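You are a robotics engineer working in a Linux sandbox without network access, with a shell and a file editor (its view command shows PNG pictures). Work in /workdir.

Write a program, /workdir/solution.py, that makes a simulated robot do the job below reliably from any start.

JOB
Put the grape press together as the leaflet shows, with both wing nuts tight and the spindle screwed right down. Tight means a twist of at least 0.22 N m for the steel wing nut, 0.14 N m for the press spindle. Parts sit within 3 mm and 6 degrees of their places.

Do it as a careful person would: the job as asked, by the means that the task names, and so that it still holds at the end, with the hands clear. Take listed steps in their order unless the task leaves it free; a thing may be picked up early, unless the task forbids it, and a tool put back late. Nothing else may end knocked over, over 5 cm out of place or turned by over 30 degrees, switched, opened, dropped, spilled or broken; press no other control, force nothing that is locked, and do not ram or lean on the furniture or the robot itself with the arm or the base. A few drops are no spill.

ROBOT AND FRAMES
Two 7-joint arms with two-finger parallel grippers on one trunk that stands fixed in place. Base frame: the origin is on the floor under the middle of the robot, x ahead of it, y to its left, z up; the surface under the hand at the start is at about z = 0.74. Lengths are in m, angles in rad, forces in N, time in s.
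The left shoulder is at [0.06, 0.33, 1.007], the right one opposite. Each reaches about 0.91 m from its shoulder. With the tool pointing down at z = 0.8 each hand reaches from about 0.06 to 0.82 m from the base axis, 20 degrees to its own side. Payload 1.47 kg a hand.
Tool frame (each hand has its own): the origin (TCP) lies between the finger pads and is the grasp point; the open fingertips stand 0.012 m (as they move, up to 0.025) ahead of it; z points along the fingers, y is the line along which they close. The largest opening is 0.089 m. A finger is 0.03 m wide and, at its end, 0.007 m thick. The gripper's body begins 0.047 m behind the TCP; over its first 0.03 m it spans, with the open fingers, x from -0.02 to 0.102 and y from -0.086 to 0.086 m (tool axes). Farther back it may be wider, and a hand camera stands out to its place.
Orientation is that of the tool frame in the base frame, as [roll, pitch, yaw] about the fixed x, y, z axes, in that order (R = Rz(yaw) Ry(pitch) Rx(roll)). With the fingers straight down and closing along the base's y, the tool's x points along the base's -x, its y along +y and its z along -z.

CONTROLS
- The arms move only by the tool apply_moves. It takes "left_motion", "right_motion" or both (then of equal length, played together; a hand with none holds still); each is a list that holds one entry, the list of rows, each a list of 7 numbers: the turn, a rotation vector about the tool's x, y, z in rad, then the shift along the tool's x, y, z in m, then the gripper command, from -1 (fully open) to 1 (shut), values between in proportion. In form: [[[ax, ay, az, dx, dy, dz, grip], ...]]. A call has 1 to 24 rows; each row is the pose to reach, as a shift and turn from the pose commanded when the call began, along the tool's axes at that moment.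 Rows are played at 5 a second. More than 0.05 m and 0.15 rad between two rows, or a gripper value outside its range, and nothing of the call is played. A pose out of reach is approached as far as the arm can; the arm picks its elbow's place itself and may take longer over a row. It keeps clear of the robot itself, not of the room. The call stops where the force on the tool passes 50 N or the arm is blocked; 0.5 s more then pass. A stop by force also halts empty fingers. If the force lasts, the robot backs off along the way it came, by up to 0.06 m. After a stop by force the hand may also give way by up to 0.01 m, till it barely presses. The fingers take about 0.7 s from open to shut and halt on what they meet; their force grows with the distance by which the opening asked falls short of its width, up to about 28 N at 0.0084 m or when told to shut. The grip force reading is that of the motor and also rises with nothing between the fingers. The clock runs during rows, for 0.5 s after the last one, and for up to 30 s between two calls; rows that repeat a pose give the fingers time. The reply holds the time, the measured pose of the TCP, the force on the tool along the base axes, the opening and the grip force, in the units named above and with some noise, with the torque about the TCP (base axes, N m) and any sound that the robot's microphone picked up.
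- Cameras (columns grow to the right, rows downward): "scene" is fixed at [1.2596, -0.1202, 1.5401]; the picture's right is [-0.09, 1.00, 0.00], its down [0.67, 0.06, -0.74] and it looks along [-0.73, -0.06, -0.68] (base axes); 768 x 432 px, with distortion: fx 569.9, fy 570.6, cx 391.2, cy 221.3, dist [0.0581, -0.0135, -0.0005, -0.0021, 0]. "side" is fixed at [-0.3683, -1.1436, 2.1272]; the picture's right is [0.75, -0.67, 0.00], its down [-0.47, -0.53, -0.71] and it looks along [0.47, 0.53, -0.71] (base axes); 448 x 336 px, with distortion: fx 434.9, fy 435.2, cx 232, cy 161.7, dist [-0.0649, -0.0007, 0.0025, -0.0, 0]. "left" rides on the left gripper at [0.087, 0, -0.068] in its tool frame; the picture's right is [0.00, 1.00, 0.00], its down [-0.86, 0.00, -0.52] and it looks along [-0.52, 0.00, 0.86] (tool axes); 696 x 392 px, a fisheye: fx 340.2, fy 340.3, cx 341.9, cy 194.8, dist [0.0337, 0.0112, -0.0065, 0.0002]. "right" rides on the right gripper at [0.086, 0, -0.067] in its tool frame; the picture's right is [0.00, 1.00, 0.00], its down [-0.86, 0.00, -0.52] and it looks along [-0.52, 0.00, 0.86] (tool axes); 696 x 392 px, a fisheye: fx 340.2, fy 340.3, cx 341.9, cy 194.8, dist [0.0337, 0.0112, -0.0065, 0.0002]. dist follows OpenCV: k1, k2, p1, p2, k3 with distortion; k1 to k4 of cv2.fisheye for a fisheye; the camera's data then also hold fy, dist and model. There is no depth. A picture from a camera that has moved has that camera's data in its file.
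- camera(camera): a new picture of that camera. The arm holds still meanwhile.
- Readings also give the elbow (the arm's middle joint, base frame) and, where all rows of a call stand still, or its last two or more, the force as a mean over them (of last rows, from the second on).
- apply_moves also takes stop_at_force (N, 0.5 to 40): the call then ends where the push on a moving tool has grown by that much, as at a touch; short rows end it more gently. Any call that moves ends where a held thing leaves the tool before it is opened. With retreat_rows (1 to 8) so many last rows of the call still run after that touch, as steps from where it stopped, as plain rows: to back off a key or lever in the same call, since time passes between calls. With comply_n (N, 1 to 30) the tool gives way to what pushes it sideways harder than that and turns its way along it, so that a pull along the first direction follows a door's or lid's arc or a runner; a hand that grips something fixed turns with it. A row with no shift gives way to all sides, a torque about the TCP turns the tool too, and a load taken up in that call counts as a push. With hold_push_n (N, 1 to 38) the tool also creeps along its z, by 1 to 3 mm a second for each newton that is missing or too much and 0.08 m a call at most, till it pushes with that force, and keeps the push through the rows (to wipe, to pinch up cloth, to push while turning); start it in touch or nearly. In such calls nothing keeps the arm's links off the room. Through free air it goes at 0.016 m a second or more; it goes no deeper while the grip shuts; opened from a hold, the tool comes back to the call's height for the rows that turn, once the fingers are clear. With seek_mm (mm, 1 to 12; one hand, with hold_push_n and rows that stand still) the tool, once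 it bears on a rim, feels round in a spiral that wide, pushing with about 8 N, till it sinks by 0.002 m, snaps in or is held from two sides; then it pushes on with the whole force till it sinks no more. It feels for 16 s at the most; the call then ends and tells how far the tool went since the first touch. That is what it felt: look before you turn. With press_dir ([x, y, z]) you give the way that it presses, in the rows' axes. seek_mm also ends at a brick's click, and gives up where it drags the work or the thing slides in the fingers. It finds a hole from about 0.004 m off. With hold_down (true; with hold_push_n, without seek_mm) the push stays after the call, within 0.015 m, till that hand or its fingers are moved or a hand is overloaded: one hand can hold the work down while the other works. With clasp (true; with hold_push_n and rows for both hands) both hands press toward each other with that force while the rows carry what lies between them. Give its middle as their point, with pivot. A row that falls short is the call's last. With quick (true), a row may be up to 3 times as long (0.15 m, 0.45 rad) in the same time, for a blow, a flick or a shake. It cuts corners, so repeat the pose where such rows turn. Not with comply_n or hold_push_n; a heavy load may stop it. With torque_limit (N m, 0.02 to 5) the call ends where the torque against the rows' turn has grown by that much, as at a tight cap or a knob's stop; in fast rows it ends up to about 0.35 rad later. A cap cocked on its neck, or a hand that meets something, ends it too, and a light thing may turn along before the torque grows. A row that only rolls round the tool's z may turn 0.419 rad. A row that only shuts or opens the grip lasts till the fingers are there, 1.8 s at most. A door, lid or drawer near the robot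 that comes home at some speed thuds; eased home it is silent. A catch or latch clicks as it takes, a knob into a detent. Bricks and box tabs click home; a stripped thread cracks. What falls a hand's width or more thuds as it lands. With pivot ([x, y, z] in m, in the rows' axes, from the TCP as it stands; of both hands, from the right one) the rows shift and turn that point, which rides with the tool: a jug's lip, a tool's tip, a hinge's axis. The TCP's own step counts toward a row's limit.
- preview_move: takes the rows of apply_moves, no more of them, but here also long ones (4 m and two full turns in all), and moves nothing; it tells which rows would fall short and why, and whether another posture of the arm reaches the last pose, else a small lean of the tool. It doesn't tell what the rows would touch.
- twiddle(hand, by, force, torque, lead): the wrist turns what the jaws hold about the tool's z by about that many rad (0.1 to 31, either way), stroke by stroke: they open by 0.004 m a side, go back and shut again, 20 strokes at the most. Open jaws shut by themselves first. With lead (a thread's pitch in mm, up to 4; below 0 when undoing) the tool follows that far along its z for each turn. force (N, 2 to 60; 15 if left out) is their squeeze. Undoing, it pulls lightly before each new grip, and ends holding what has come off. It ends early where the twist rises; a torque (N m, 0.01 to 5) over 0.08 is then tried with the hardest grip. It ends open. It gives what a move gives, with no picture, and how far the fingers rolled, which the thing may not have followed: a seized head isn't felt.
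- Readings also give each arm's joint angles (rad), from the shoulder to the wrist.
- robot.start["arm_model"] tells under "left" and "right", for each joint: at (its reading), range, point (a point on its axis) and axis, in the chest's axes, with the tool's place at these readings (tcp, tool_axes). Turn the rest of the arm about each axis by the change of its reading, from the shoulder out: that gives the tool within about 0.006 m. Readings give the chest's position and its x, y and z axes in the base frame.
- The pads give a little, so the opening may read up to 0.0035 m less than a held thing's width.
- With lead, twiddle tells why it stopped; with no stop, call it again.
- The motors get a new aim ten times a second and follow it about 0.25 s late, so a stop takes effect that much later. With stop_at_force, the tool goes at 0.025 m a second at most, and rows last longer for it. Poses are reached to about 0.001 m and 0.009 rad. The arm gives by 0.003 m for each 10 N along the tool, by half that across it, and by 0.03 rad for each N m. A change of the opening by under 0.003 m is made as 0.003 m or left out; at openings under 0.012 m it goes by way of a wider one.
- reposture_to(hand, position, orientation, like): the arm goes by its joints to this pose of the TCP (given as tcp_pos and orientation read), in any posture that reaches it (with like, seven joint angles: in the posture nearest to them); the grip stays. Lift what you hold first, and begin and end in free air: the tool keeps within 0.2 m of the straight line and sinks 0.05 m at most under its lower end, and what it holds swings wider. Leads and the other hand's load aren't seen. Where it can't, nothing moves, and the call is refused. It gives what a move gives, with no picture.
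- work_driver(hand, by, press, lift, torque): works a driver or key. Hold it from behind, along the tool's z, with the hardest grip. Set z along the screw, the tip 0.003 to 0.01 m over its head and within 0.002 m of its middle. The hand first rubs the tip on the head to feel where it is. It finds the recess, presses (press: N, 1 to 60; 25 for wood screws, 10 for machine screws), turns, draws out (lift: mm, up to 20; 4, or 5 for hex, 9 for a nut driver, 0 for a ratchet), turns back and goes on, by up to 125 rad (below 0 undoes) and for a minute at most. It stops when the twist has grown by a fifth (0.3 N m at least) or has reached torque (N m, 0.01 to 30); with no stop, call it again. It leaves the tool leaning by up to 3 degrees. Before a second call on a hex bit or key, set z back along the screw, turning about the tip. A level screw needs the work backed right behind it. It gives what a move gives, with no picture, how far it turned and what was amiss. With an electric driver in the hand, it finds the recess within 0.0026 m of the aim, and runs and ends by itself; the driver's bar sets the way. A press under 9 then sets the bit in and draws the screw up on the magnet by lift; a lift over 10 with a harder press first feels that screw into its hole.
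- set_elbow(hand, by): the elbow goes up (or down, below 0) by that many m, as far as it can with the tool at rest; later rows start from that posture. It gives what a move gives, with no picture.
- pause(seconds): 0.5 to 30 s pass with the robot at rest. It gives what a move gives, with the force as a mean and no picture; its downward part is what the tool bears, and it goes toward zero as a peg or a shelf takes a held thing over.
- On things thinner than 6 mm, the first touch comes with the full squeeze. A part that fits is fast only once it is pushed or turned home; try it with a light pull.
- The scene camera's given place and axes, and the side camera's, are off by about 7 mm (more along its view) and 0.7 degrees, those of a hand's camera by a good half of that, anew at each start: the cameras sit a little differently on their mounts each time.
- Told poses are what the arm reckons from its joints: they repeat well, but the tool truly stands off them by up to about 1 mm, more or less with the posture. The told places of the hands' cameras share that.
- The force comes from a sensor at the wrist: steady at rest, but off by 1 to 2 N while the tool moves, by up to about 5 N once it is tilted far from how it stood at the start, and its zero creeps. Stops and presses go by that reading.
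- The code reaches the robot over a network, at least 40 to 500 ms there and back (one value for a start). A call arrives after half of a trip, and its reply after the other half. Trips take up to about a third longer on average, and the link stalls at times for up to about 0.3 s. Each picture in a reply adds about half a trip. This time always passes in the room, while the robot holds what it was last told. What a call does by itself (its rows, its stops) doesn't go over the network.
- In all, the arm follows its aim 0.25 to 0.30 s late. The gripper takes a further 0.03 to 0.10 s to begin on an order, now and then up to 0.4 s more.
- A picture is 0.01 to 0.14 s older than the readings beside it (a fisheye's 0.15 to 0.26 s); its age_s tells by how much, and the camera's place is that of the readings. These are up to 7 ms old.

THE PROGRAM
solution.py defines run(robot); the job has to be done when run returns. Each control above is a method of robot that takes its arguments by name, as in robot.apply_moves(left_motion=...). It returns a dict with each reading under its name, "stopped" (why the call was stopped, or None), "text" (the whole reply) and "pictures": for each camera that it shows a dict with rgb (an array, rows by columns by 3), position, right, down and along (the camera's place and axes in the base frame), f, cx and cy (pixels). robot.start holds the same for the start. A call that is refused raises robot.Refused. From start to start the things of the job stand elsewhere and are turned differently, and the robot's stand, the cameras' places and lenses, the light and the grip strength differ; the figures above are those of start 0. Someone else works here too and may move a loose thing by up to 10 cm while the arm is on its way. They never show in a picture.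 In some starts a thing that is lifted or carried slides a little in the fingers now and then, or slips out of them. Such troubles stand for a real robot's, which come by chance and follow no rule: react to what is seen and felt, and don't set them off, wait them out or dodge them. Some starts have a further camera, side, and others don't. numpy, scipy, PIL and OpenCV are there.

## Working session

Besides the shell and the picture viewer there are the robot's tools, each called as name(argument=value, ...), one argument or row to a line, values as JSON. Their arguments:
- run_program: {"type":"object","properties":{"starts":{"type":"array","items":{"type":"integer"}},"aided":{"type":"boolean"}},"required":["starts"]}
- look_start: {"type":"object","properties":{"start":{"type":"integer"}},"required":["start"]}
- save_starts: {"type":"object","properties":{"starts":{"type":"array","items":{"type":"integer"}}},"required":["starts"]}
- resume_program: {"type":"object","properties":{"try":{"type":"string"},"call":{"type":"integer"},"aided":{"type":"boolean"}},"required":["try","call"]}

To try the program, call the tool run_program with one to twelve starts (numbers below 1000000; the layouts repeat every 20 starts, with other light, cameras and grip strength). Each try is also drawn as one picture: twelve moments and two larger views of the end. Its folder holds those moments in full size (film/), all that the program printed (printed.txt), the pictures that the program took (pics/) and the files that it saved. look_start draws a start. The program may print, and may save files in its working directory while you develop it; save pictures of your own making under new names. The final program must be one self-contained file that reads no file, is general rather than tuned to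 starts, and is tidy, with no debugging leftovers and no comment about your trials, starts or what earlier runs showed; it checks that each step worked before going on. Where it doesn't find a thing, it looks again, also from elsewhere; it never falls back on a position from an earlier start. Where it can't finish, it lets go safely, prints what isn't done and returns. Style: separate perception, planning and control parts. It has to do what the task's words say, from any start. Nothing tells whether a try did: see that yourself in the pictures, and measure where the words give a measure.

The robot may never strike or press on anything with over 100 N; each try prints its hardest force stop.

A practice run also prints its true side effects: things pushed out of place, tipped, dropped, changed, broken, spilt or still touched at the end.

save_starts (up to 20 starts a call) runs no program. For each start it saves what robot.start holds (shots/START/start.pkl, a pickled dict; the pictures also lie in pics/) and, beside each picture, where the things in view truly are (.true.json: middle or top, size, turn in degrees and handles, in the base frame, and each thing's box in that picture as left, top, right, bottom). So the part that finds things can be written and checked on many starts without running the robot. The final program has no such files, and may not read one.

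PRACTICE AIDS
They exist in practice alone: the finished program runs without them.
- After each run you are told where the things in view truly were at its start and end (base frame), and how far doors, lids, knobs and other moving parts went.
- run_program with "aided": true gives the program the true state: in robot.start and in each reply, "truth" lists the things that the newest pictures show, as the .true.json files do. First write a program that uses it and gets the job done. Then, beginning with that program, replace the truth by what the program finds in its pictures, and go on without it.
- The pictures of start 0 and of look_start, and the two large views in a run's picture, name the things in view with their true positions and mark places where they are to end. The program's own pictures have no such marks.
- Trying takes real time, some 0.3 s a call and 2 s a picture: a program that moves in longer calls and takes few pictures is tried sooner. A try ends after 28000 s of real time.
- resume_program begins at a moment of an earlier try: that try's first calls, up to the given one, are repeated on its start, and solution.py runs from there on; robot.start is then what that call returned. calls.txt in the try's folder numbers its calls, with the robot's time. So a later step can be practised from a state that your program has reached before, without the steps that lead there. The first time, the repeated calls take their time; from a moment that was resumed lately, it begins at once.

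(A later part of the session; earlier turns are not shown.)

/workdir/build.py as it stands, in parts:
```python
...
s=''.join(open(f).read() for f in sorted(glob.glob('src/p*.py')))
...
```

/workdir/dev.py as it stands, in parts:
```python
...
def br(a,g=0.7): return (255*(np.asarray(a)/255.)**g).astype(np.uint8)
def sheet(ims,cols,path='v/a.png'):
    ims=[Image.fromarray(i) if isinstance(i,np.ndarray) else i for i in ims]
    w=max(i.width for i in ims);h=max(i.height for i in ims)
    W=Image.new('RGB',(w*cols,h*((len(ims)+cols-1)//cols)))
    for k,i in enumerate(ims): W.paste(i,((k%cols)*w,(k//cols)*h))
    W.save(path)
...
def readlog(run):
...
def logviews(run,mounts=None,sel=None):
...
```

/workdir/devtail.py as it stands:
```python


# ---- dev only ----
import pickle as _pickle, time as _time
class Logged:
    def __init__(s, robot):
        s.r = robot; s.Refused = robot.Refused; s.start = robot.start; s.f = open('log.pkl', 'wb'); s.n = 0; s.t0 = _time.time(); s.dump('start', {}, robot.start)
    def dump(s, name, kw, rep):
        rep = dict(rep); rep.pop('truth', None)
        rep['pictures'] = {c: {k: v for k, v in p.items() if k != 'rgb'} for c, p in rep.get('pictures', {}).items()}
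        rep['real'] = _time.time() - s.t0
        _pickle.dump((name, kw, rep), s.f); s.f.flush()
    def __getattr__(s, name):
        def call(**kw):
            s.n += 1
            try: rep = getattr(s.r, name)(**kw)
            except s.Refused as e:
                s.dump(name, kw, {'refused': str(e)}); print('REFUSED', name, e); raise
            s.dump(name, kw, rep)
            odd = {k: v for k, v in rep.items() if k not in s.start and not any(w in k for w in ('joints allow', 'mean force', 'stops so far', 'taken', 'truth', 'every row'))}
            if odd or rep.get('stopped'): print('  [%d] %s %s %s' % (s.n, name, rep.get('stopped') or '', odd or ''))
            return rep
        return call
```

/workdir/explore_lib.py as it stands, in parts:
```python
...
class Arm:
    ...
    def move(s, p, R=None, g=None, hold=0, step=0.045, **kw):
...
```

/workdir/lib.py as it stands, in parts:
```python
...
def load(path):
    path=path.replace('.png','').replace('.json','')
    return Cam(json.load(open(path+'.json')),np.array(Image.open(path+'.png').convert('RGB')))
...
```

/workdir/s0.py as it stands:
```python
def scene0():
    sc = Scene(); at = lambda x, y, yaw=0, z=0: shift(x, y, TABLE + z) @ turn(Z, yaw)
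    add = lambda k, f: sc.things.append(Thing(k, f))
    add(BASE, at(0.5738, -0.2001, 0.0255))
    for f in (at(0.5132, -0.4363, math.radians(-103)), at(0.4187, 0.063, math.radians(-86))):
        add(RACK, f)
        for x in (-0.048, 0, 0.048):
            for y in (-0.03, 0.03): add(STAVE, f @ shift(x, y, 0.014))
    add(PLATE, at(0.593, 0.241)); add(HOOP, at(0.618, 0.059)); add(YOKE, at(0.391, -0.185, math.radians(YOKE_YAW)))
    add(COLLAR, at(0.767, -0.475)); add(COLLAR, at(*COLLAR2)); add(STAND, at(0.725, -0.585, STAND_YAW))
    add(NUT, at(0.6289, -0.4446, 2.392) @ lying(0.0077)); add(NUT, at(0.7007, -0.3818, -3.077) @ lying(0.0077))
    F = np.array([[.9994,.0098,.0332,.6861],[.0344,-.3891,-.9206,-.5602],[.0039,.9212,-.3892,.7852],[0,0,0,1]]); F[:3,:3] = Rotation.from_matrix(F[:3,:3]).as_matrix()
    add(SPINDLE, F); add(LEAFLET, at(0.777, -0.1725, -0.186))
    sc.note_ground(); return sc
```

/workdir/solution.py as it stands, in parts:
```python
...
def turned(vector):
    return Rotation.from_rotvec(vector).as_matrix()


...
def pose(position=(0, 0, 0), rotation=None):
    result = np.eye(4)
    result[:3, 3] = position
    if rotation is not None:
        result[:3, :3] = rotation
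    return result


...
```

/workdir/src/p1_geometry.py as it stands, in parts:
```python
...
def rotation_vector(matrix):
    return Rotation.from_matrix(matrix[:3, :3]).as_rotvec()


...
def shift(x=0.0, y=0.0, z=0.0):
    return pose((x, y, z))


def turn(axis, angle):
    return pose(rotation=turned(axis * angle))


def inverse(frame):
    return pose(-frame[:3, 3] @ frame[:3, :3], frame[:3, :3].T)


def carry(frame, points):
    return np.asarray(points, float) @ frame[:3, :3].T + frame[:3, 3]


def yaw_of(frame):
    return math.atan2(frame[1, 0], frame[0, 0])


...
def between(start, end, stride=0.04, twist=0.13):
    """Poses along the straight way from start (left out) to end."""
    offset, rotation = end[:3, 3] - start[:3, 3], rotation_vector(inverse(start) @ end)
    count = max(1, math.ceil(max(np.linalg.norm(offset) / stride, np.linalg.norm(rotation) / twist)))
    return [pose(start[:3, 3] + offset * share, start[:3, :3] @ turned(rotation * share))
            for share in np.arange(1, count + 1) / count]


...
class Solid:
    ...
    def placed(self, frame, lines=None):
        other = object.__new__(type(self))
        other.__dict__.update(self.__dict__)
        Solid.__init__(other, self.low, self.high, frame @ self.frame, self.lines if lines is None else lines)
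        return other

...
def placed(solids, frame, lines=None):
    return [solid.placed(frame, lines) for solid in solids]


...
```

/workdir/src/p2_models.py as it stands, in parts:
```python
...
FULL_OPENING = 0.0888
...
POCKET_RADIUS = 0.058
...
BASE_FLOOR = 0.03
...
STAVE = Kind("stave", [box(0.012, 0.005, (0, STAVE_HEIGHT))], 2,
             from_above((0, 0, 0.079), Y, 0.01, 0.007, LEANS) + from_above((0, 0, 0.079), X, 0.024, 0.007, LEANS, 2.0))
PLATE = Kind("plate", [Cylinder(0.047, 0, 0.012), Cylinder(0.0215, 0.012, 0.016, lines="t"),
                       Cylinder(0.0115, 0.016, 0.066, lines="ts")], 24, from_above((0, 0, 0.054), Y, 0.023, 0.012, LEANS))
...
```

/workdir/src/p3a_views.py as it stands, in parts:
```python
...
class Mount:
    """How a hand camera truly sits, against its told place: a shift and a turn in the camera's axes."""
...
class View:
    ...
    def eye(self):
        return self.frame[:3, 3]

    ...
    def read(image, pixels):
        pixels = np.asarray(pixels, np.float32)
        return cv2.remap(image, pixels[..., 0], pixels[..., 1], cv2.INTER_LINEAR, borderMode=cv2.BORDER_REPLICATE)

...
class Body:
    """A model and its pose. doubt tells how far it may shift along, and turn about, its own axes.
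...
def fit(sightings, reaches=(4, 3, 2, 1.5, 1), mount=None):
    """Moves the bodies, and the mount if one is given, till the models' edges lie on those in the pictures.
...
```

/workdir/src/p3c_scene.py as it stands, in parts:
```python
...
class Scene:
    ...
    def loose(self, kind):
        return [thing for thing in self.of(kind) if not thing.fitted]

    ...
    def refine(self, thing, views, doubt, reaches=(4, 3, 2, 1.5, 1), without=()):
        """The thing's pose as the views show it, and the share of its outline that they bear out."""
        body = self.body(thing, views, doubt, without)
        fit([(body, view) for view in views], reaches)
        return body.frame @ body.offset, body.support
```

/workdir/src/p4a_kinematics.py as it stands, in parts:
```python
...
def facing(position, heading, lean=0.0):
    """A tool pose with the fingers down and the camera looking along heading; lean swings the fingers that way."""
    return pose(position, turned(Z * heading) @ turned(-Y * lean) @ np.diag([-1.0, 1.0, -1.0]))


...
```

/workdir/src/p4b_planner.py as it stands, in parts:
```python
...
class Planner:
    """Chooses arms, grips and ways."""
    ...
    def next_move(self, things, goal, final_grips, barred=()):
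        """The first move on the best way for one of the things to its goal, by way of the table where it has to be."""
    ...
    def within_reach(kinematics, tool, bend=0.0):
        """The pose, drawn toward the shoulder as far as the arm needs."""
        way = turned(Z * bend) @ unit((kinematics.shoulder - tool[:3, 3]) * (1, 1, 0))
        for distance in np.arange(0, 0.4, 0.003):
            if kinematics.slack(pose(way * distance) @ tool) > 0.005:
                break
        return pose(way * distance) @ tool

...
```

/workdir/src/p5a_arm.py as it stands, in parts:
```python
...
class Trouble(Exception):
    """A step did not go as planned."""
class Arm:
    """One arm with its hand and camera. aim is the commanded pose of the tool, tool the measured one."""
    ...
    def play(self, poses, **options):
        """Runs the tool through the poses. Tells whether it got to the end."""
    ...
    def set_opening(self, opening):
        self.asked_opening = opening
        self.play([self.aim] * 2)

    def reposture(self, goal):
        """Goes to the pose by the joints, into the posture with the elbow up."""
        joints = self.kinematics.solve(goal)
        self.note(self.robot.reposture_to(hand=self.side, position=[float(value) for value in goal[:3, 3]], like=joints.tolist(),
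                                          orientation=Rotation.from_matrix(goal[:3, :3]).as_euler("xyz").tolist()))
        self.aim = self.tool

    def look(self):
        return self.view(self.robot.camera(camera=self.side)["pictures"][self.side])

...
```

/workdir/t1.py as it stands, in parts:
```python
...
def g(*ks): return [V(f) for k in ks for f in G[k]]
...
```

View /workdir/v/a.png

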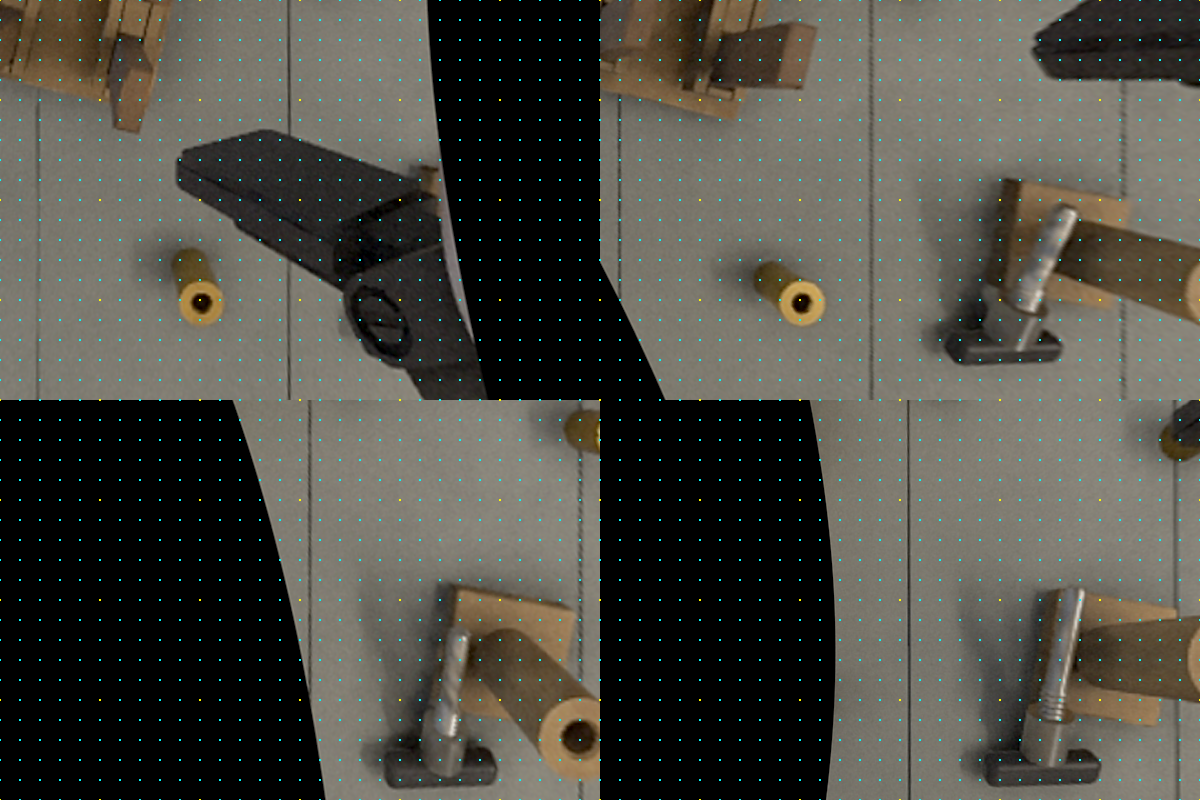

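```bash
cd /workdir && sed -i 's/YOKE_YAW/-91/; s/\*COLLAR2/0.571, -0.611/; s/STAND_YAW/-0.17/' s0.py && cat > src/p5b_handling.py <<'EOF'


# ======================================================================================================================
# Control: taking, carrying and setting down
# ======================================================================================================================

TOUCH = 5.0                 # the force at which a guarded move stops
ON_TABLE = (0.004, 0.004, 0.0003, 0, 0, 0.08)
IN_FINGERS = (0.002, 0.0002, 0.002, 0.003, 0.03, 0.004)


def note(*words):
    pass


class Hands:
    """Both arms at work on the things of the scene."""

    def __init__(self, arms, scene):
        self.arms, self.scene = arms, scene
        self.planner = Planner(arms, scene)
        self.busy = None

    @staticmethod
    def parking(arm):
        return facing((0.4, math.copysign(0.55, arm.kinematics.shoulder[1]), 1.08), math.pi)

    def travel(self, arm, goal, load=None, held=None):
        if self.busy not in (None, arm):
            self.busy.asked_opening = FULL_OPENING
            self.busy.play(self.planner.way(self.busy, self.parking(self.busy)))
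        self.busy = arm
        if not arm.play(self.planner.way(arm, goal, load, held)):
            raise Trouble("the %s arm did not get through" % arm.side)

    def over(self, arm, tool, rise):
        return self.planner.within_reach(arm.kinematics, shift(z=rise) @ tool)

    def take(self, move):
        """Looks at the thing from over it, grips it and lifts it a little. Gives its pose in the tool's frame."""
        arm, thing, grip = move.arm, move.thing, move.grip
        arm.asked_opening = grip.opening
        self.travel(arm, self.over(arm, thing.frame @ move.turn @ grip.tool, HOVER))
        frame, support = self.scene.refine(thing, [arm.look()], ON_TABLE)
        note("take", thing.kind.name, arm.side, "moved", 1000 * (frame - thing.frame)[:3, 3], "support %.2f" % support)
        thing.frame = frame
        tool = thing.frame @ move.turn @ grip.tool
        arm.play(between(arm.aim, shift(z=0.028) @ tool))
        if not arm.play(between(arm.aim, tool, 0.005) + [tool], stop_at_force=TOUCH):
            raise Trouble("the fingers met something over the " + thing.kind.name)
        arm.set_opening(0.0)
        note("  width %.4f" % arm.opening, "force", arm.force)
        if not -0.004 < arm.opening - grip.width < 0.002:
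            raise Trouble("the fingers missed the " + thing.kind.name)
        arm.play([shift(z=0.028) @ tool] * 2)
        note("  lifted %.4f" % arm.opening, "force", arm.force, arm.torque)
        return inverse(grip.tool)

    def check_hold(self, arm, view, kind, held):
        """The pose of the held thing in the tool's frame, as the view shows it."""
        body = Body(placed(kind.solids, held), np.eye(4), IN_FINGERS, in_hand=True, step=0.001)
        fit([(body, view)], (6, 4, 3, 2, 1.5))
        note("  in hand", 1000 * body.frame[:3, 3], rotation_vector(body.frame), "support %.2f" % body.support, body.count)
        return body.frame @ held

    def bring(self, move, held, rise):
        """Carries the thing over its goal and looks at both. Gives the tool's pose that puts it there."""
        arm, thing, base = move.arm, move.thing, self.scene.base
        goal = move.goal if move.final or move.goal[2, 2] < 0.9 else move.goal @ move.grip.cant
        self.travel(arm, self.over(arm, goal @ inverse(held), rise), thing, held)
        view = arm.look()
        held = self.check_hold(arm, view, thing.kind, held)
        thing.frame = arm.tool @ held
        if move.final:
            frame, support = self.scene.refine(base, [view], (0.002, 0.002, 0.0003, 0, 0, 0.005), (3, 2, 1.5, 1))
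            note("  base moved", 1000 * (frame - base.frame)[:3, 3], "support %.2f" % support)
            goal = frame @ inverse(base.frame) @ goal
        return goal @ inverse(held)

    def lower(self, arm, tool, mouth):
        """Goes down to the pose, slowly from mouth above it. Gives how far above it the hand came to rest."""
        near = shift(z=mouth + 0.003) @ tool
        arm.play(between(arm.aim, self.over(arm, near, 0.008)) + [near], stop_at_force=TOUCH) and arm.play(
            between(near, tool, 0.0025) + [tool], stop_at_force=TOUCH)
        note("  lowered", 1000 * (arm.tool - tool)[:3, 3], arm.force, arm.stopped)
        return arm.tool[2, 3] - tool[2, 3]

    def let_go(self, arm, opening, rise=0.028):
        arm.set_opening(opening)
        arm.play([shift(z=rise) @ arm.aim])
EOF
cat > e2.py <<'EOF'
np.set_printoptions(precision=3, suppress=True, linewidth=160)
def note(*w): print(*w)
def setup(robot, first=True):
    robot = Logged(robot)
    arms = [Arm(robot, s) for s in ('left', 'right')]
    for a, e in zip(arms, CAL): a.mount.error = np.array(e)
    h = Hands(arms, scene0())
    if first:
        for a in arms: a.reposture(h.parking(a))
    return h
def place(h, things, goal, rise, mouth, over=0.0):
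    kind = things[0].kind; t = _time.time()
    m = h.planner.next_move(things, goal, kind.grips)
    print('plan', m.arm.side, kind.grips.index(m.grip), m.final, round(m.cost, 2), 'cpu %.1f' % (_time.time() - t), 't', m.arm.reply['time'], 'call', m.arm.robot.n)
    held = h.take(m); tool = h.bring(m, held, rise); gap = h.lower(m.arm, shift(z=-over) @ tool, mouth + over)
    h.let_go(m.arm, m.grip.opening); m.thing.frame = m.goal; m.thing.fitted = m.final
    return m
def run(robot):
    h = setup(robot); sc = h.scene; B = sc.base.frame
    place(h, sc.loose(PLATE), B @ shift(z=BASE_FLOOR), 0.04, 0.019, 0.003)
    for k in (0, 11, 1, 10):
        place(h, sc.loose(STAVE), B @ turn(Z, math.radians(15 + 30 * k)) @ shift(POCKET_RADIUS, 0, BASE_FLOOR) @ turn(Z, math.pi / 2), 0.1, 0.019, 0.003)
    a = h.busy
    for hd in (math.pi, math.pi / 2):
        h.travel(a, facing(carry(B, (0, 0, 0.2)), hd)); a.look()
EOF
python3 - <<'EOF'
import json
c=json.load(open('/workdir/v/cal0.json')); print(c)
open('/workdir/s0.py','a').write('CAL = %r\n'%[c['left'],c['right']])
EOF
sed -i "s/else: s+='\\\\n'+open(sys.argv\[1\]).read()/else: s+='\\\\n'+''.join(open(f).read() for f in sys.argv[1:])/" build.py; cat build.py; python3 build.py s0.py e2.py
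cat > fake.py <<'EOF'
"""a kinematic stand-in for the robot, to catch slips in the code"""
import pickle, numpy as np, copy
from scipy.spatial.transform import Rotation
class Fake:
    class Refused(Exception): pass
    def __init__(s, n=0, widths=None):
        s.start = pickle.load(open(f'/workdir/shots/{n}/start.pkl','rb')); s.st = {k: v for k, v in s.start.items()}; s.st['stopped'] = None; s.start['stopped'] = None; s.w = {}
    def rep(s): r = dict(s.st); r['pictures'] = {}; return r
    def apply_moves(s, **kw):
        for h in ('left', 'right'):
            if h + '_motion' in kw:
                rows = np.array(kw[h + '_motion'][0]); assert len(rows) <= 24
                R = Rotation.from_rotvec(np.r_[np.zeros((1, 3)), rows[:, :3]])
                assert np.linalg.norm(np.diff(np.r_[np.zeros((1, 3)), rows[:, 3:6]], axis=0), axis=1).max() <= 0.05
                assert (R[:-1].inv() * R[1:]).magnitude().max() <= 0.42
                R0 = Rotation.from_euler('xyz', s.st[h + '_orientation'])
                s.st[h + '_tcp_pos'] = (s.st[h + '_tcp_pos'] + R0.apply(rows[-1, 3:6])).tolist(); s.st[h + '_orientation'] = (R0 * R[-1]).as_euler('xyz').tolist()
                w = (1 - rows[-1, 6]) / 2 * 0.0888
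                if w > 0.001: s.w[h] = w
                s.st[h + '_width'] = w if w > 0.001 else s.w[h] - 0.01; s.st['time'] += 0.2 * len(rows) + 0.5
        return s.rep()
    def reposture_to(s, hand, position, orientation, like): s.st[hand + '_tcp_pos'] = position; s.st[hand + '_orientation'] = orientation; return s.rep()
    def camera(s, camera):
        p = dict(s.start['pictures'][camera]); p['rgb'] = p['rgb'] * 0 + 100; R = Rotation.from_euler('xyz', s.st[camera + '_orientation'])
        p['position'] = s.st[camera + '_tcp_pos'] + R.apply([0.087, 0, -0.068])
        for k, v in (('right', (0, 1, 0)), ('down', (-.856, 0, -.5165)), ('along', (-.5165, 0, .856))): p[k] = R.apply(v)
        return {'pictures': {camera: p}}
    def __getattr__(s, n): return lambda **kw: s.rep()
if __name__ == '__main__':
    import os, sys; sys.path.insert(0, '/workdir'); import solution; os.chdir('/tmp'); solution.run(Fake(int(sys.argv[1]) if len(sys.argv) > 1 else 0))
EOF
time python3 fake.py
```

```text
{'right': [-0.0006190875927117269, 0.002885751050508444, -0.010660633184910404, 0.0011549089406312763, -0.0066472130358814765, -0.0017910775950012881], 'left': [-0.0010108668365818622, 0.0042985769930354535, -0.0038604108387268275, 0.0014512358647596757, 0.011340526652997644, -0.007513822779815655]}
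import glob,sys
s=''.join(open(f).read() for f in sorted(glob.glob('src/p*.py')))
if len(sys.argv)>1:
    s+=open('devtail.py').read()
    if sys.argv[1]=='dev': s+='\n_run = run\ndef run(robot):\n    _run(Logged(robot))\n'
    else: s+='\n'+''.join(open(f).read() for f in sys.argv[1:])
open('solution.py','w').write(s); print(len(s.splitlines()),'lines')
1068 lines
plan left 1 True 0.48 cpu 0.5 t 0.0 call 2
take plate left moved [0. 0. 0.] support 0.00
  width 0.0220 force [0. 0. 0.]
  lifted 0.0220 force [0. 0. 0.] [0. 0. 0.]
  in hand [0. 0. 0.] [0. 0. 0.] support 0.00 428
  base moved [ 0. -0.  0.] support 0.00
  lowered [ 0. -0. -0.] [0. 0. 0.] None
plan right 0 True 0.23 cpu 0.6 t 0.0 call 14
take stave right moved [0. 0. 0.] support 0.00
  width 0.0090 force [0. 0. 0.]
  lifted 0.0090 force [0. 0. 0.] [0. 0. 0.]
  in hand [0. 0. 0.] [0. 0. 0.] support 0.00 156
  base moved [ 0. -0.  0.] support 0.00
  lowered [ 0.  0. -0.] [0. 0. 0.] None
plan right 0 True 0.72 cpu 0.6 t 44.6 call 28
take stave right moved [0. 0. 0.] support 0.00
  width 0.0090 force [0. 0. 0.]
  lifted 0.0090 force [0. 0. 0.] [0. 0. 0.]
  in hand [0. 0. 0.] [0. 0. 0.] support 0.00 152
  base moved [ 0. -0.  0.] support 0.00
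  lowered [ 0.  0. -0.] [0. 0. 0.] None
plan right 0 True 0.71 cpu 0.5 t 64.9 call 41
take stave right moved [0. 0. 0.] support 0.00
  width 0.0090 force [0. 0. 0.]
  lifted 0.0090 force [0. 0. 0.] [0. 0. 0.]
  in hand [0. 0. 0.] [0. 0. 0.] support 0.00 154
  base moved [ 0. -0.  0.] support 0.00
  lowered [ 0. -0. -0.] [0. 0. 0.] None
plan right 0 True 0.66 cpu 0.4 t 84.40000000000003 call 54
take stave right moved [0. 0. 0.] support 0.00
  width 0.0090 force [0. 0. 0.]
  lifted 0.0090 force [0. 0. 0.] [0. 0. 0.]
  in hand [0. 0. 0.] [0. 0. 0.] support 0.00 154
  base moved [ 0. -0.  0.] support 0.00
  lowered [ 0. -0. -0.] [0. 0. 0.] None
real	0m3.724s
user	0m3.838s
sys	0m0.064s
```

run_program(
  starts=[0],
)

```text
start 0: the program ran to its end; ended at 160 s after 70 calls; force stops 0; side effects: none; picture: runs/008_start0/film.png
truly, at the start (base frame, m): oak stave middle [0.385, 0.109, 0.796], turned -86.0 degrees; oak stave middle [0.389, 0.061, 0.796], turned -86.0 degrees; oak stave middle [0.392, 0.013, 0.796], turned -86.0 degrees; oak stave middle [0.445, 0.113, 0.796], turned -86.0 degrees; oak stave middle [0.449, 0.065, 0.796], turned -86.0 degrees; oak stave middle [0.452, 0.017, 0.796], turned -86.0 degrees; oak stave middle [0.495, -0.383, 0.796], turned -103.0 degrees; oak stave middle [0.484, -0.429, 0.796], turned -103.0 degrees; oak stave middle [0.473, -0.476, 0.796], turned -103.0 degrees; oak stave middle [0.554, -0.397, 0.796], turned -103.0 degrees; oak stave middle [0.542, -0.443, 0.796], turned -103.0 degrees; oak stave middle [0.531, -0.49, 0.796], turned -103.0 degrees; pressing plate middle [0.593, 0.241, 0.773], turned 109.0 degrees; basket hoop middle [0.618, 0.059, 0.748], turned -89.0 degrees; press yoke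 middle [0.391, -0.185, 0.751], turned -91.0 degrees; brass collar middle [0.767, -0.475, 0.755], turned -53.0 degrees
truly, at the end (base frame, m): oak stave middle [0.631, -0.185, 0.812], turned 105.0 degrees; oak stave middle [0.631, -0.215, 0.812], turned -105.0 degrees; oak stave middle [0.616, -0.241, 0.812], turned -135.0 degrees; oak stave middle [0.616, -0.159, 0.812], turned 135.0 degrees; oak stave middle [0.449, 0.065, 0.796], turned -86.0 degrees; oak stave middle [0.452, 0.017, 0.796], turned -86.0 degrees; oak stave middle [0.495, -0.383, 0.796], turned -103.0 degrees; oak stave middle [0.484, -0.429, 0.796], turned -103.0 degrees; oak stave middle [0.473, -0.476, 0.796], turned -103.0 degrees; oak stave middle [0.554, -0.397, 0.796], turned -103.0 degrees; oak stave middle [0.542, -0.443, 0.796], turned -103.0 degrees; oak stave middle [0.531, -0.49, 0.796], turned -103.0 degrees; pressing plate middle [0.576, -0.199, 0.803], turned 109.0 degrees; basket hoop middle [0.618, 0.059, 0.748], turned -89.0 degrees; press yoke middle [0.391, -0.185, 0.751], turned -91.0 degrees; brass collar middle [0.767, -0.475, 0.755], turned -53.0 degrees
fted 0.0100 force [0. 0. 0.] [ 0.   -0.01  0.  ]
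  in hand [-1.045  0.413 -0.394] [0.002 0.037 0.002] support 0.94 154
  base moved [ 1.153 -0.402 -0.259] support 0.89
  [39] apply_moves stopped in row 11 (right hand): the force on the tool changed by as much as was asked; the commanded pose now lies on the row's line, as far along as the tool got {'stopped in row 11 (right hand)': "the force on the tool changed by as much as was asked; the commanded pose now lies on the row's line, as far along as the tool got"}
  lowered [0.34  0.847 7.331] [0.2 0.1 0.7] stopped in row 11 (right hand): the force on the tool changed by as much as was asked; the commanded pose now lies on the row's line, as far along as the tool got
plan right 0 True 0.71 cpu 0.5 t 94.3 call 41
take stave right moved [ 0.907 -0.341  0.031] support 0.92
  width 0.0100 force [ 0.18 -0.09  0.1 ]
  lifted 0.0100 force [ 0.1 -0.1 -0.1] [0.02 0.01 0.  ]
  in hand [ 2.013  0.149 -3.897] [0.004 0.01  0.001] support 0.95 154
  base moved [ 1.94  -0.291  0.461] support 0.86
  [52] apply_moves stopped in row 11 (right hand): the force on the tool changed by as much as was asked; the commanded pose now lies on the row's line, as far along as the tool got {'stopped in row 11 (right hand)': "the force on the tool changed by as much as was asked; the commanded pose now lies on the row's line, as far along as the tool got"}
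  lowered [ 0.709 -0.16   6.054] [0.6 0.1 0.9] stopped in row 11 (right hand): the force on the tool changed by as much as was asked; the commanded pose now lies on the row's line, as far along as the tool got
plan right 0 True 0.66 cpu 0.4 t 124.5 call 54
take stave right moved [ 0.718 -0.802 -0.061] support 0.97
  width 0.0100 force [ 0.09 -0.01  0.25]
  lifted 0.0100 force [ 0.1 -0.1 -0.1] [ 0.01  0.   -0.01]
  in hand [-0.477  1.419  0.997] [-0.007 -0.008  0.002] support 0.96 198
  base moved [ 1.6   -0.684  0.147] support 0.88
  [64] apply_moves stopped in row 12 (right hand): the force on the tool changed by as much as was asked; the commanded pose now lies on the row's line, as far along as the tool got {'stopped in row 12 (right hand)': "the force on the tool changed by as much as was asked; the commanded pose now lies on the row's line, as far along as the tool got"}
  lowered [-0.205 -0.795  2.181] [ 0.4 -0.5  0.5] stopped in row 12 (right hand): the force on the tool changed by as much as was asked; the commanded pose now lies on the row's line, as far along as the tool got
```

```bash
cd /workdir && cut -c1-150 runs/008_start0/printed.txt | grep -v "^  \[" | head -24; python3 - <<'EOF'
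from dev import *
vs=logviews('runs/008_start0'); print(len(vs), readlog('runs/008_start0')[-1][2]['real'])
sheet([br(v.rgb) for v in (vs[3],vs[4],vs[5],vs[7],vs[9],vs[11],vs[12],vs[13])],2)
EOF
```

```text
plan left 1 True 0.48 cpu 0.5 t 3.2 call 2
take plate left moved [0.442 0.606 0.916] support 0.83
  width 0.0240 force [ 0.34 -0.02 -0.06]
  lifted 0.0240 force [ 0.2  0.6 -2.1] [-0.08  0.04 -0.01]
  in hand [ 2.918 -0.425 -2.142] [-0.    -0.034 -0.001] support 0.92 470
  base moved [ 1.394  0.482 -1.17 ] support 0.87
  lowered [1.988 0.355 6.15 ] [-0.4 -1.4 -1.4] stopped in row 11 (left hand): the force on the tool changed by as much as was asked; the commanded pos
plan right 0 True 0.23 cpu 0.6 t 6.4 call 14
take stave right moved [-0.055 -0.592 -0.02 ] support 0.90
  width 0.0100 force [ 0.18 -0.15  0.09]
  lifted 0.0100 force [-0.1 -0.1 -0.6] [ 0.02 -0.01  0.  ]
  in hand [ 1.124  0.043 -0.373] [ 0.003 -0.005  0.   ] support 0.99 158
  base moved [ 1.681 -0.585  0.05 ] support 0.89
  lowered [-0.008  0.919  2.767] [-1.  -0.4  3.4] None
plan right 0 True 0.72 cpu 0.5 t 66.2 call 28
take stave right moved [ 0.896 -0.675  0.035] support 0.95
  width 0.0100 force [ 0.14 -0.19  0.14]
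  lifted 0.0100 force [0. 0. 0.] [ 0.   -0.01  0.  ]
  in hand [-1.045  0.413 -0.394] [0.002 0.037 0.002] support 0.94 154
  base moved [ 1.153 -0.402 -0.259] support 0.89
  lowered [0.34  0.847 7.331] [0.2 0.1 0.7] stopped in row 11 (right hand): the force on the tool changed by as much as was asked; the commanded pose 
plan right 0 True 0.71 cpu 0.5 t 94.3 call 41
take stave right moved [ 0.907 -0.341  0.031] support 0.92
  width 0.0100 force [ 0.18 -0.09  0.1 ]
14 150.43320631980896
```

View /workdir/v/a.png

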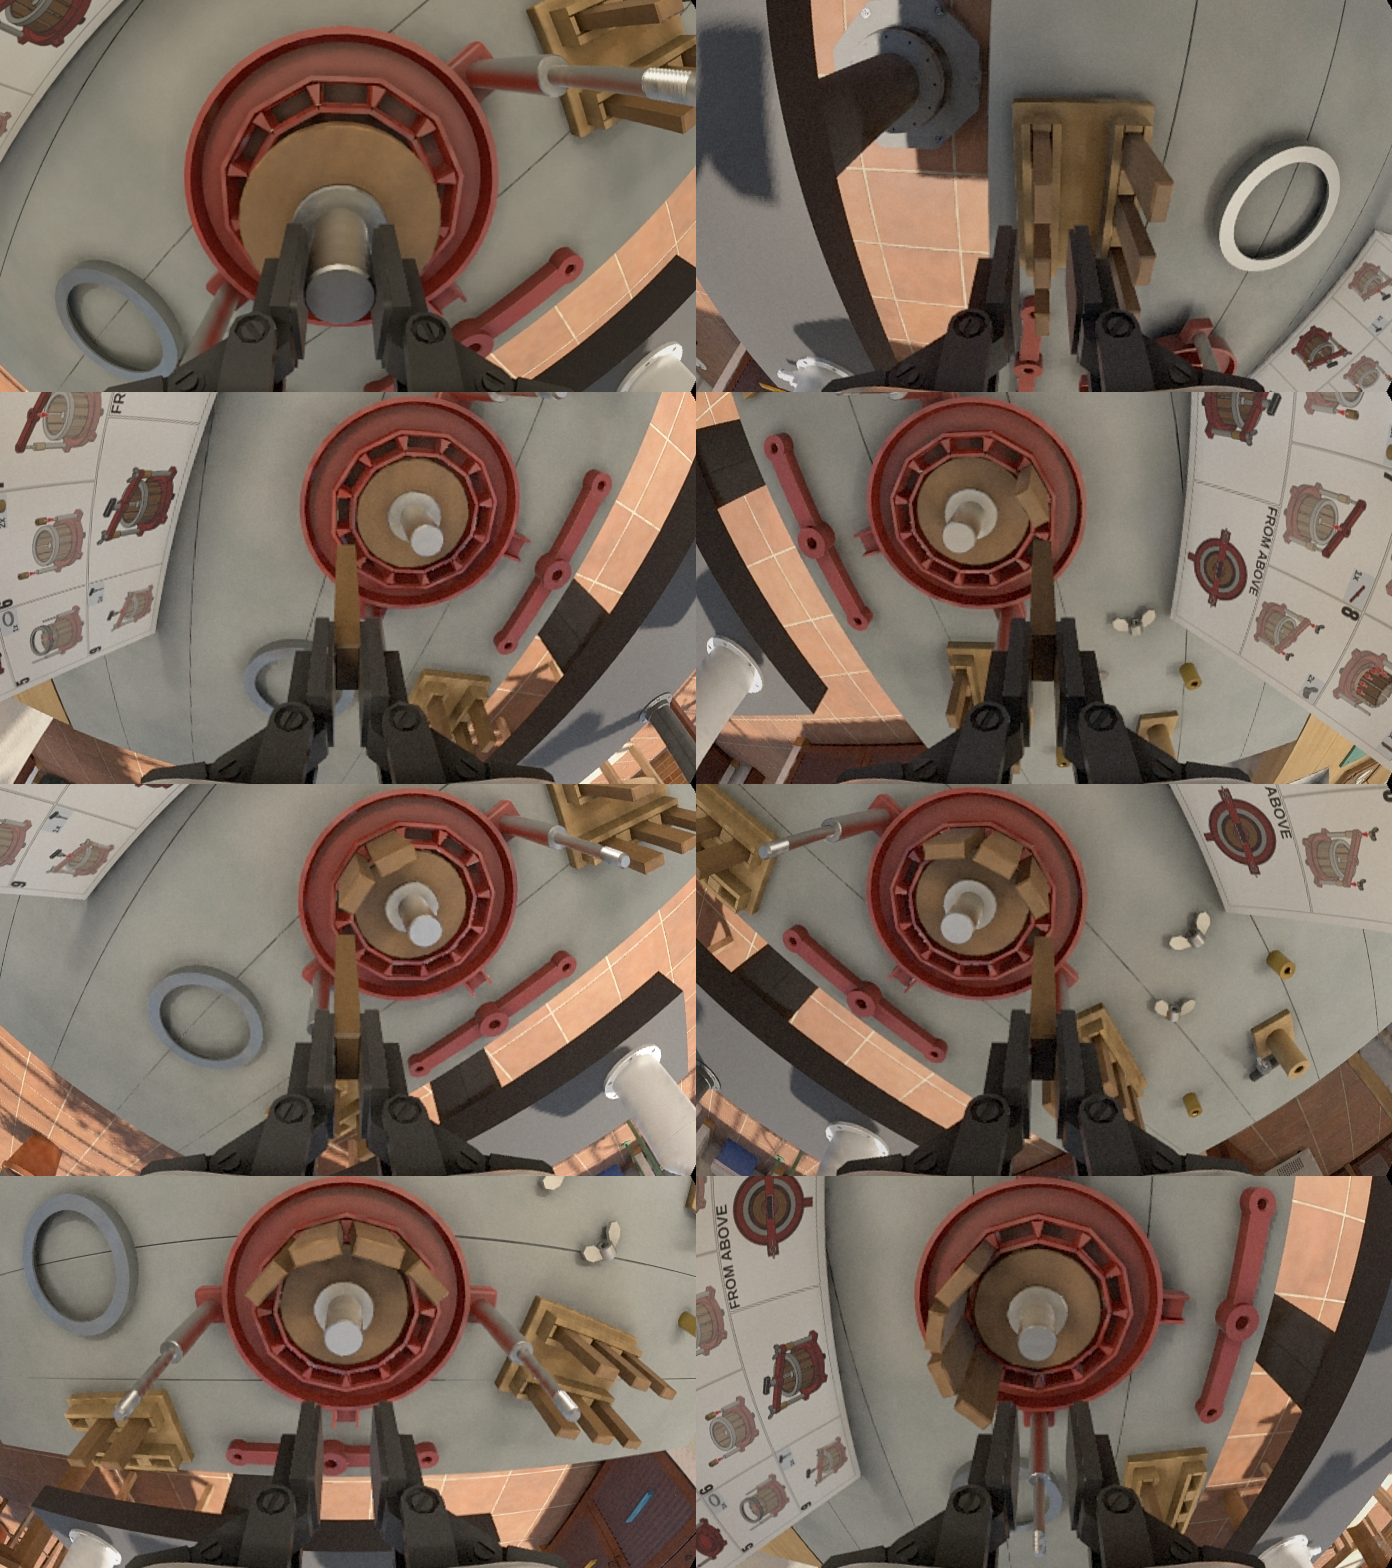

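```bash
cd /workdir && cat > t9.py <<'EOF'
from dev import *
exec(open('s0.py').read())
M={'left':Mount(),'right':Mount()}
for m,e in zip(M.values(),CAL): m.error=np.array(e)
vs=logviews('runs/008_start0',M)
C={v.side:inverse(v.tool)@v.told for v in vs[:2]}
for v in vs:
    d=inverse(C[v.side])@inverse(v.tool)@v.told; print(v.call,v.side,1000*d[:3,3],1000*rotation_vector(d))
sc=scene0()
for i in (3,5,7,9,11,12,13):
    f,s=sc.refine(sc.base,[vs[i]],(0.003,0.003,0,0,0,0.05)); print(f[:3,3],yaw_of(f),s)
from t1 import g
for v in g('base','post'):
    f,s=sc.refine(sc.base,[v],(0.003,0.003,0,0,0,0.05)); print('old',f[:3,3],yaw_of(f),s)
L=readlog('runs/008_start0')
for i in range(14,28): print(i,L[i][0],L[i][2].get('time'),round(L[i][2]['real'],1),len(L[i][1].get('right_motion',[[]])[0]))
EOF
python3 t9.py
```

```text
0 right [ 0.  0. -0.] [-0. -0.  0.]
0 left [0. 0. 0.] [ 0.  0. -0.]
4 left [ 0.1064 -0.6447 -0.9096] [-0.2279 -1.6518 -1.2934]
10 left [ 0.3448 -0.9541 -0.3493] [-2.9066 -1.0362  1.7219]
17 right [1.331  0.1395 0.2379] [ 0.771  -0.1176 -0.382 ]
24 right [ 0.3172 -1.4598 -0.998 ] [-0.6586  0.1967 -1.8763]
31 right [ 1.1626  0.3709 -0.0086] [ 0.9132  0.2016 -0.9224]
37 right [ 1.3396 -0.6438  0.4658] [ 0.2351 -2.2683 -3.9844]
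43 right [ 1.5663 -0.2473  0.3147] [-0.0143 -0.2887 -0.583 ]
50 right [ 0.857  -1.1037 -1.7489] [-1.2413 -0.8646 -0.807 ]
56 right [ 1.3249 -0.1529  0.1059] [-0.4179 -0.724  -3.0507]
62 right [ 1.9744 -0.2556 -0.3507] [ 0.163  -0.4342 -1.4934]
68 right [ 1.5675 -1.6109 -0.3035] [-2.307  -1.2024 -1.4036]
70 right [-0.2335 -1.4837 -1.0171] [-1.4707  0.3786 -1.5501]
[ 0.5753 -0.1995  0.74  ] -0.0011463685681757235 0.7119466343238327
[ 0.5755 -0.2007  0.74  ] 0.0008688815455983337 0.8679745493107105
[ 0.575  -0.2005  0.74  ] -0.00167886456612237 0.8641188959660298
[ 0.5756 -0.2004  0.74  ] 0.00018036290069728357 0.8216346153846154
[ 0.5753 -0.2008  0.74  ] -0.0025193226444272607 0.8369140625
[ 0.5756 -0.2005  0.74  ] 0.0019463180439914648 0.833489242282507
[ 0.5757 -0.2007  0.74  ] 0.02493372347778598 0.738928939237899
old [ 0.5738 -0.2001  0.74  ] 0.026782189332411322 0.8660955816050496
old [ 0.5738 -0.1998  0.74  ] 0.027627499583262355 0.8849315068493151
old [ 0.5738 -0.2     0.74  ] 0.026881528988261454 0.8954545454545455
old [ 0.574  -0.2001  0.74  ] 0.0269020590030041 0.8637092463923036
old [ 0.5737 -0.2002  0.74  ] 0.026724780841035748 0.8809631985461154
old [ 0.5737 -0.2002  0.74  ] 0.027196288517911598 0.8782924613987284
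old [ 0.5736 -0.2002  0.74  ] 0.027854472202425887 0.8692098092643051
old [ 0.5736 -0.2002  0.74  ] 0.02667779694901771 0.891465677179963
old [ 0.5736 -0.2005  0.74  ] 0.028285086907996092 0.8863948694457169
old [ 0.5737 -0.2001  0.74  ] 0.02914394933931884 0.8990963855421686
old [ 0.5737 -0.2004  0.74  ] 0.02399253547971767 0.8444211629125197
old [ 0.5737 -0.1999  0.74  ] 0.026851342417941983 0.9002583979328166
14 apply_moves 30.3 27.3 0
15 apply_moves 36.6 31.0 0
16 apply_moves 42.0 34.0 20
17 camera None 35.6 0
18 apply_moves 43.4 36.5 1
19 apply_moves 45.7 37.5 7
20 apply_moves 47.1 38.4 2
21 apply_moves 48.3 39.9 2
22 apply_moves 53.9 46.2 24
23 apply_moves 55.9 48.3 5
24 camera None 49.9 0
25 apply_moves 60.4 54.8 3
26 apply_moves 63.6 58.8 12
27 apply_moves 65.0 60.1 2
```

```bash
cd /workdir && cat > t9.py <<'EOF'
from dev import *
exec(open('s0.py').read())
sc=scene0()
from t1 import g
for v in g('leaf')[3:]+g('base','post')[:3]:
  o=[]
  for x,yaw in ((0.5738,0.0255),(0.5754,0)):
    sc.base.frame=shift(x,-0.2,0.74)@turn(Z,yaw)
    b=sc.body(sc.base,[v],(0.003,0.003,0,0,0,0.05)); fit([(b,v)],(3,2,1.5,1)); f=b.frame@b.offset; o+=[*f[:2,3],yaw_of(f),b.support,b.count]
  print(np.array(o))
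EOF
python3 t9.py; grep -i -n "leant\|stopped\|side eff" runs/005_start0/printed.txt | head
```

```text
[ 0.5738 -0.2     0.0255  0.      0.      0.5754 -0.2     0.      0.      0.    ]
[ 0.5738 -0.2     0.0255  0.      0.      0.5754 -0.2     0.      0.      0.    ]
[ 0.5738 -0.2     0.0255  0.      0.      0.5754 -0.2     0.      0.      0.    ]
[ 0.5738 -0.2     0.0255  0.      0.      0.5754 -0.2     0.      0.      0.    ]
[ 0.5738 -0.2     0.0255  0.      0.      0.5754 -0.2     0.      0.      0.    ]
[ 0.5738 -0.2     0.0255  0.      0.      0.5754 -0.2     0.      0.      0.    ]
[ 0.5738 -0.2     0.0255  0.      0.      0.5754 -0.2     0.      0.      0.    ]
[ 0.5738 -0.2     0.0255  0.      0.      0.5754 -0.2     0.      0.      0.    ]
[   0.5738   -0.2001    0.0268    0.8652 2218.        0.5738   -0.2001    0.0261    0.8638 2218.    ]
[   0.5738   -0.1998    0.0276    0.8858 2190.        0.5738   -0.1998    0.0271    0.8872 2190.    ]
[   0.5738   -0.2       0.0269    0.8955 1981.        0.5738   -0.2       0.0269    0.8946 1982.    ]
8:right t 16.5 p [ 0.8473 -0.0513  0.9477] err [15.3 80.7  3.1] [-0.001 -0.006 -0.002] F [-0.6, -0.4, 0.0] w 0.0888 stopped in row 3 (right hand): the arm was blocked; the commanded pose is now the measured one [('the right forearm leant on something, up to 42 N', ''), ('stops so far', 1), ('stopped in row 3 (right hand)', 'the arm was blocked; the commanded pose is now the measured one')]
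10:right t 18.0 p [ 0.8468 -0.0507  0.9484] err [ 33.3 179.5   3.8] [-0.001 -0.006 -0.004] F [-0.7, -0.4, -0.1] w 0.0888 stopped in row 2 (right hand): the arm was blocked; the commanded pose is now the measured one [('the right forearm leant on something, up to 13 N', ''), ('stops so far', 2), ('stopped in row 2 (right hand)', 'the arm was blocked; the commanded pose is now the measured one')]
12:right t 19.5 p [ 0.8429 -0.0568  0.9587] err [ 47.8 271.5  14.1] [0.008 0.006 0.001] F [-0.8, -0.5, -0.2] w 0.0888 stopped in row 2 (right hand): the arm was blocked; the commanded pose is now the measured one [('the right forearm leant on something, up to 30 N', ''), ('stops so far', 3), ('stopped in row 2 (right hand)', 'the arm was blocked; the commanded pose is now the measured one')]
14:right t 22.6 p [ 0.701  -0.1975  1.0495] err [ 1.   2.5 -0.5] [ 0.001 -0.    -0.   ] F [-0.4, -0.4, 0.0] w 0.0888 None [('the right forearm leant on something, up to 7 N', ''), ('stops so far', 3)]
```

```bash
cd /workdir
cat > t9.py <<'EOF'
from dev import *
L=readlog(sys.argv[1]); aim={}; T=lambda r,h: pose(r[h+'_tcp_pos'],Rotation.from_euler('xyz',r[h+'_orientation']).as_matrix())
C={}
for i,(n,kw,r) in enumerate(L):
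    for h in ('left','right'):
        if n=='start':
            p=r['pictures'][h]; C[h]=inverse(T(r,h))@pose(p['position'],np.array([p['right'],p['down'],p['along']]).T)
        if n=='start' or (n=='reposture_to' and kw['hand']==h): aim[h]=T(r,h)
        if h+'_motion' in kw:
            row=np.array(kw[h+'_motion'][0][-1]); aim[h]=aim[h]@pose(row[3:6],turned(row[:3]))
            if r['stopped']: aim[h]=T(r,h); print(i,'stop'); continue
            t=T(r,h); print(i,h,len(kw[h+'_motion'][0]),'step',(1000*aim[h][:3,:3]@row[3:6]).round(0),'err',(1000*(t-aim[h])[:3,3]).round(1),(1000*rotation_vector(t@inverse(aim[h]))).round(1))
        if n=='camera' and kw['camera']==h:
            p=r['pictures'][h]; t=pose(p['position'],np.array([p['right'],p['down'],p['along']]).T)@inverse(C[h]); print(i,'   cam err',(1000*(t-aim[h])[:3,3]).round(1),(1000*rotation_vector(t@inverse(aim[h]))).round(1),p['age_s'])
EOF
python3 t9.py runs/008_start0 | sed -n 13,54p
```

```text
15 left 24 step [-583.  406.  359.] err [-2.9  0.1  0.7] [-0.6  2.   2. ]
16 right 20 step [-657.  -60. -179.] err [-0.6  0.6  0.1] [-1.9 -1.7  3.4]
17    cam err [ 0.7  0.5 -0.1] [-1.1 -1.4  3.7] 0.195
18 right 1 step [ -0.  -1. -22.] err [-1.   0.1 -0.4] [-2.9 -1.8  5.8]
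19 right 7 step [  0.   0. -28.] err [-0.4  0.4 -0.6] [-2.9 -1.8  3.8]
20 right 2 step [0. 0. 0.] err [-0.4  0.4 -0.5] [-1.9 -1.7  3.8]
21 right 2 step [-0. -0. 28.] err [-0.5  0.4 -0. ] [-2.9 -1.8  3.8]
22 right 24 step [-321.  123.  158.] err [-0.3  0.4  0. ] [ 0.2 -0.3  6.4]
23 right 5 step [ 15. -33. -70.] err [-0.3  0.5  0.3] [-0.1  0.4  3.5]
24    cam err [-0.2 -1.3  0.5] [ 0.7 -0.2  5.2] 0.198
25 right 3 step [  2.  -1. -78.] err [-0.   1.4 -0. ] [-3.4 -2.1  1.1]
26 right 12 step [  0.  -0. -25.] err [-0.   0.9  2.8] [-3.4 -2.1  1.1]
27 right 2 step [0. 0. 0.] err [-0.   0.7  0.6] [-3.4 -2.1  1.1]
28 right 1 step [-0.  0. 28.] err [0.4 0.5 0.9] [-2.9 -4.1  1.1]
29 right 23 step [ 141. -296.   74.] err [-0.5  0.5  0.2] [-0.5 -3.4  0.7]
30 right 4 step [-13.  10. -64.] err [-0.2  1.   0. ] [ 0.1 -1.6  0.4]
31    cam err [1.1 0.8 0.2] [ 1.  -1.2  1.3] 0.199
32 right 1 step [  1.  -1. -22.] err [-0.6  0.5 -0.3] [ 0.1 -1.6  1.7]
33 right 7 step [ -0.   0. -28.] err [-0.1  0.2  0. ] [ 0.1 -1.6  1.7]
34 right 2 step [0. 0. 0.] err [0.  0.2 0.1] [ 0.2 -3.6  1.7]
35 right 2 step [ 0. -0. 28.] err [-0.3  0.5  0.2] [ 0.1 -1.6  1.7]
36 right 17 step [ 147. -333.   88.] err [-0.1  0.5  1. ] [-2.8 -3.  -3.5]
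37    cam err [1.2 0.5 0.3] [-1.6  0.8 -1.3] 0.196
38 right 3 step [  0.  -4. -79.] err [-0.6  0.5  0.3] [-0.   0.1  2. ]
39 stop
40 right 2 step [0. 0. 0.] err [0.  0.1 0. ] [-1.7  1.5 -0. ]
41 right 1 step [-0.  0. 28.] err [ 0.4 -0.4  0.7] [ 0.3  1.  -0. ]
42 right 15 step [-281.  249.   13.] err [ 0.3  0.  -0.3] [-7.4  5.1 -1.6]
43    cam err [ 1.9  0.2 -0.7] [-7.4  5.6 -1.3] 0.188
44 right 1 step [  1.  -0. -22.] err [-0.2  0.7 -0.5] [-5.3  3.2  1.3]
45 right 7 step [  0.   0. -28.] err [-0.3 -0.3 -0.2] [-5.3  3.2  1.3]
46 right 2 step [0. 0. 0.] err [ 0.1 -0.3  0. ] [-5.3  3.2  1.3]
47 right 2 step [-0. -0. 28.] err [ 0.3  0.1 -0.1] [-5.3  3.2  1.3]
48 right 24 step [-306.   88.  123.] err [0.7 1.  0.7] [-7.6  4.5  2.9]
49 right 1 step [ -0.  -0. -35.] err [-0.2  0.1  0.2] [-7.6  4.5  2.9]
50    cam err [ 0.6 -1.7  1.3] [-5.9  4.6  3.1] 0.207
51 right 3 step [  1.   1. -81.] err [-0.2  0.3 -0.3] [-2.7  3.6 -1.5]
52 stop
53 right 2 step [0. 0. 0.] err [-1.1  0.1  0.3] [0. 0. 0.]
54 right 1 step [-0.  0. 28.] err [-1.8  0.4 -0.5] [0. 0. 0.]
55 right 23 step [  56. -276.    3.] err [-0.9  0.2  0.4] [ 1.9  1.7 -3.6]
56    cam err [0.4 0.3 0.3] [ 1.3  3.9 -1.4] 0.2
```

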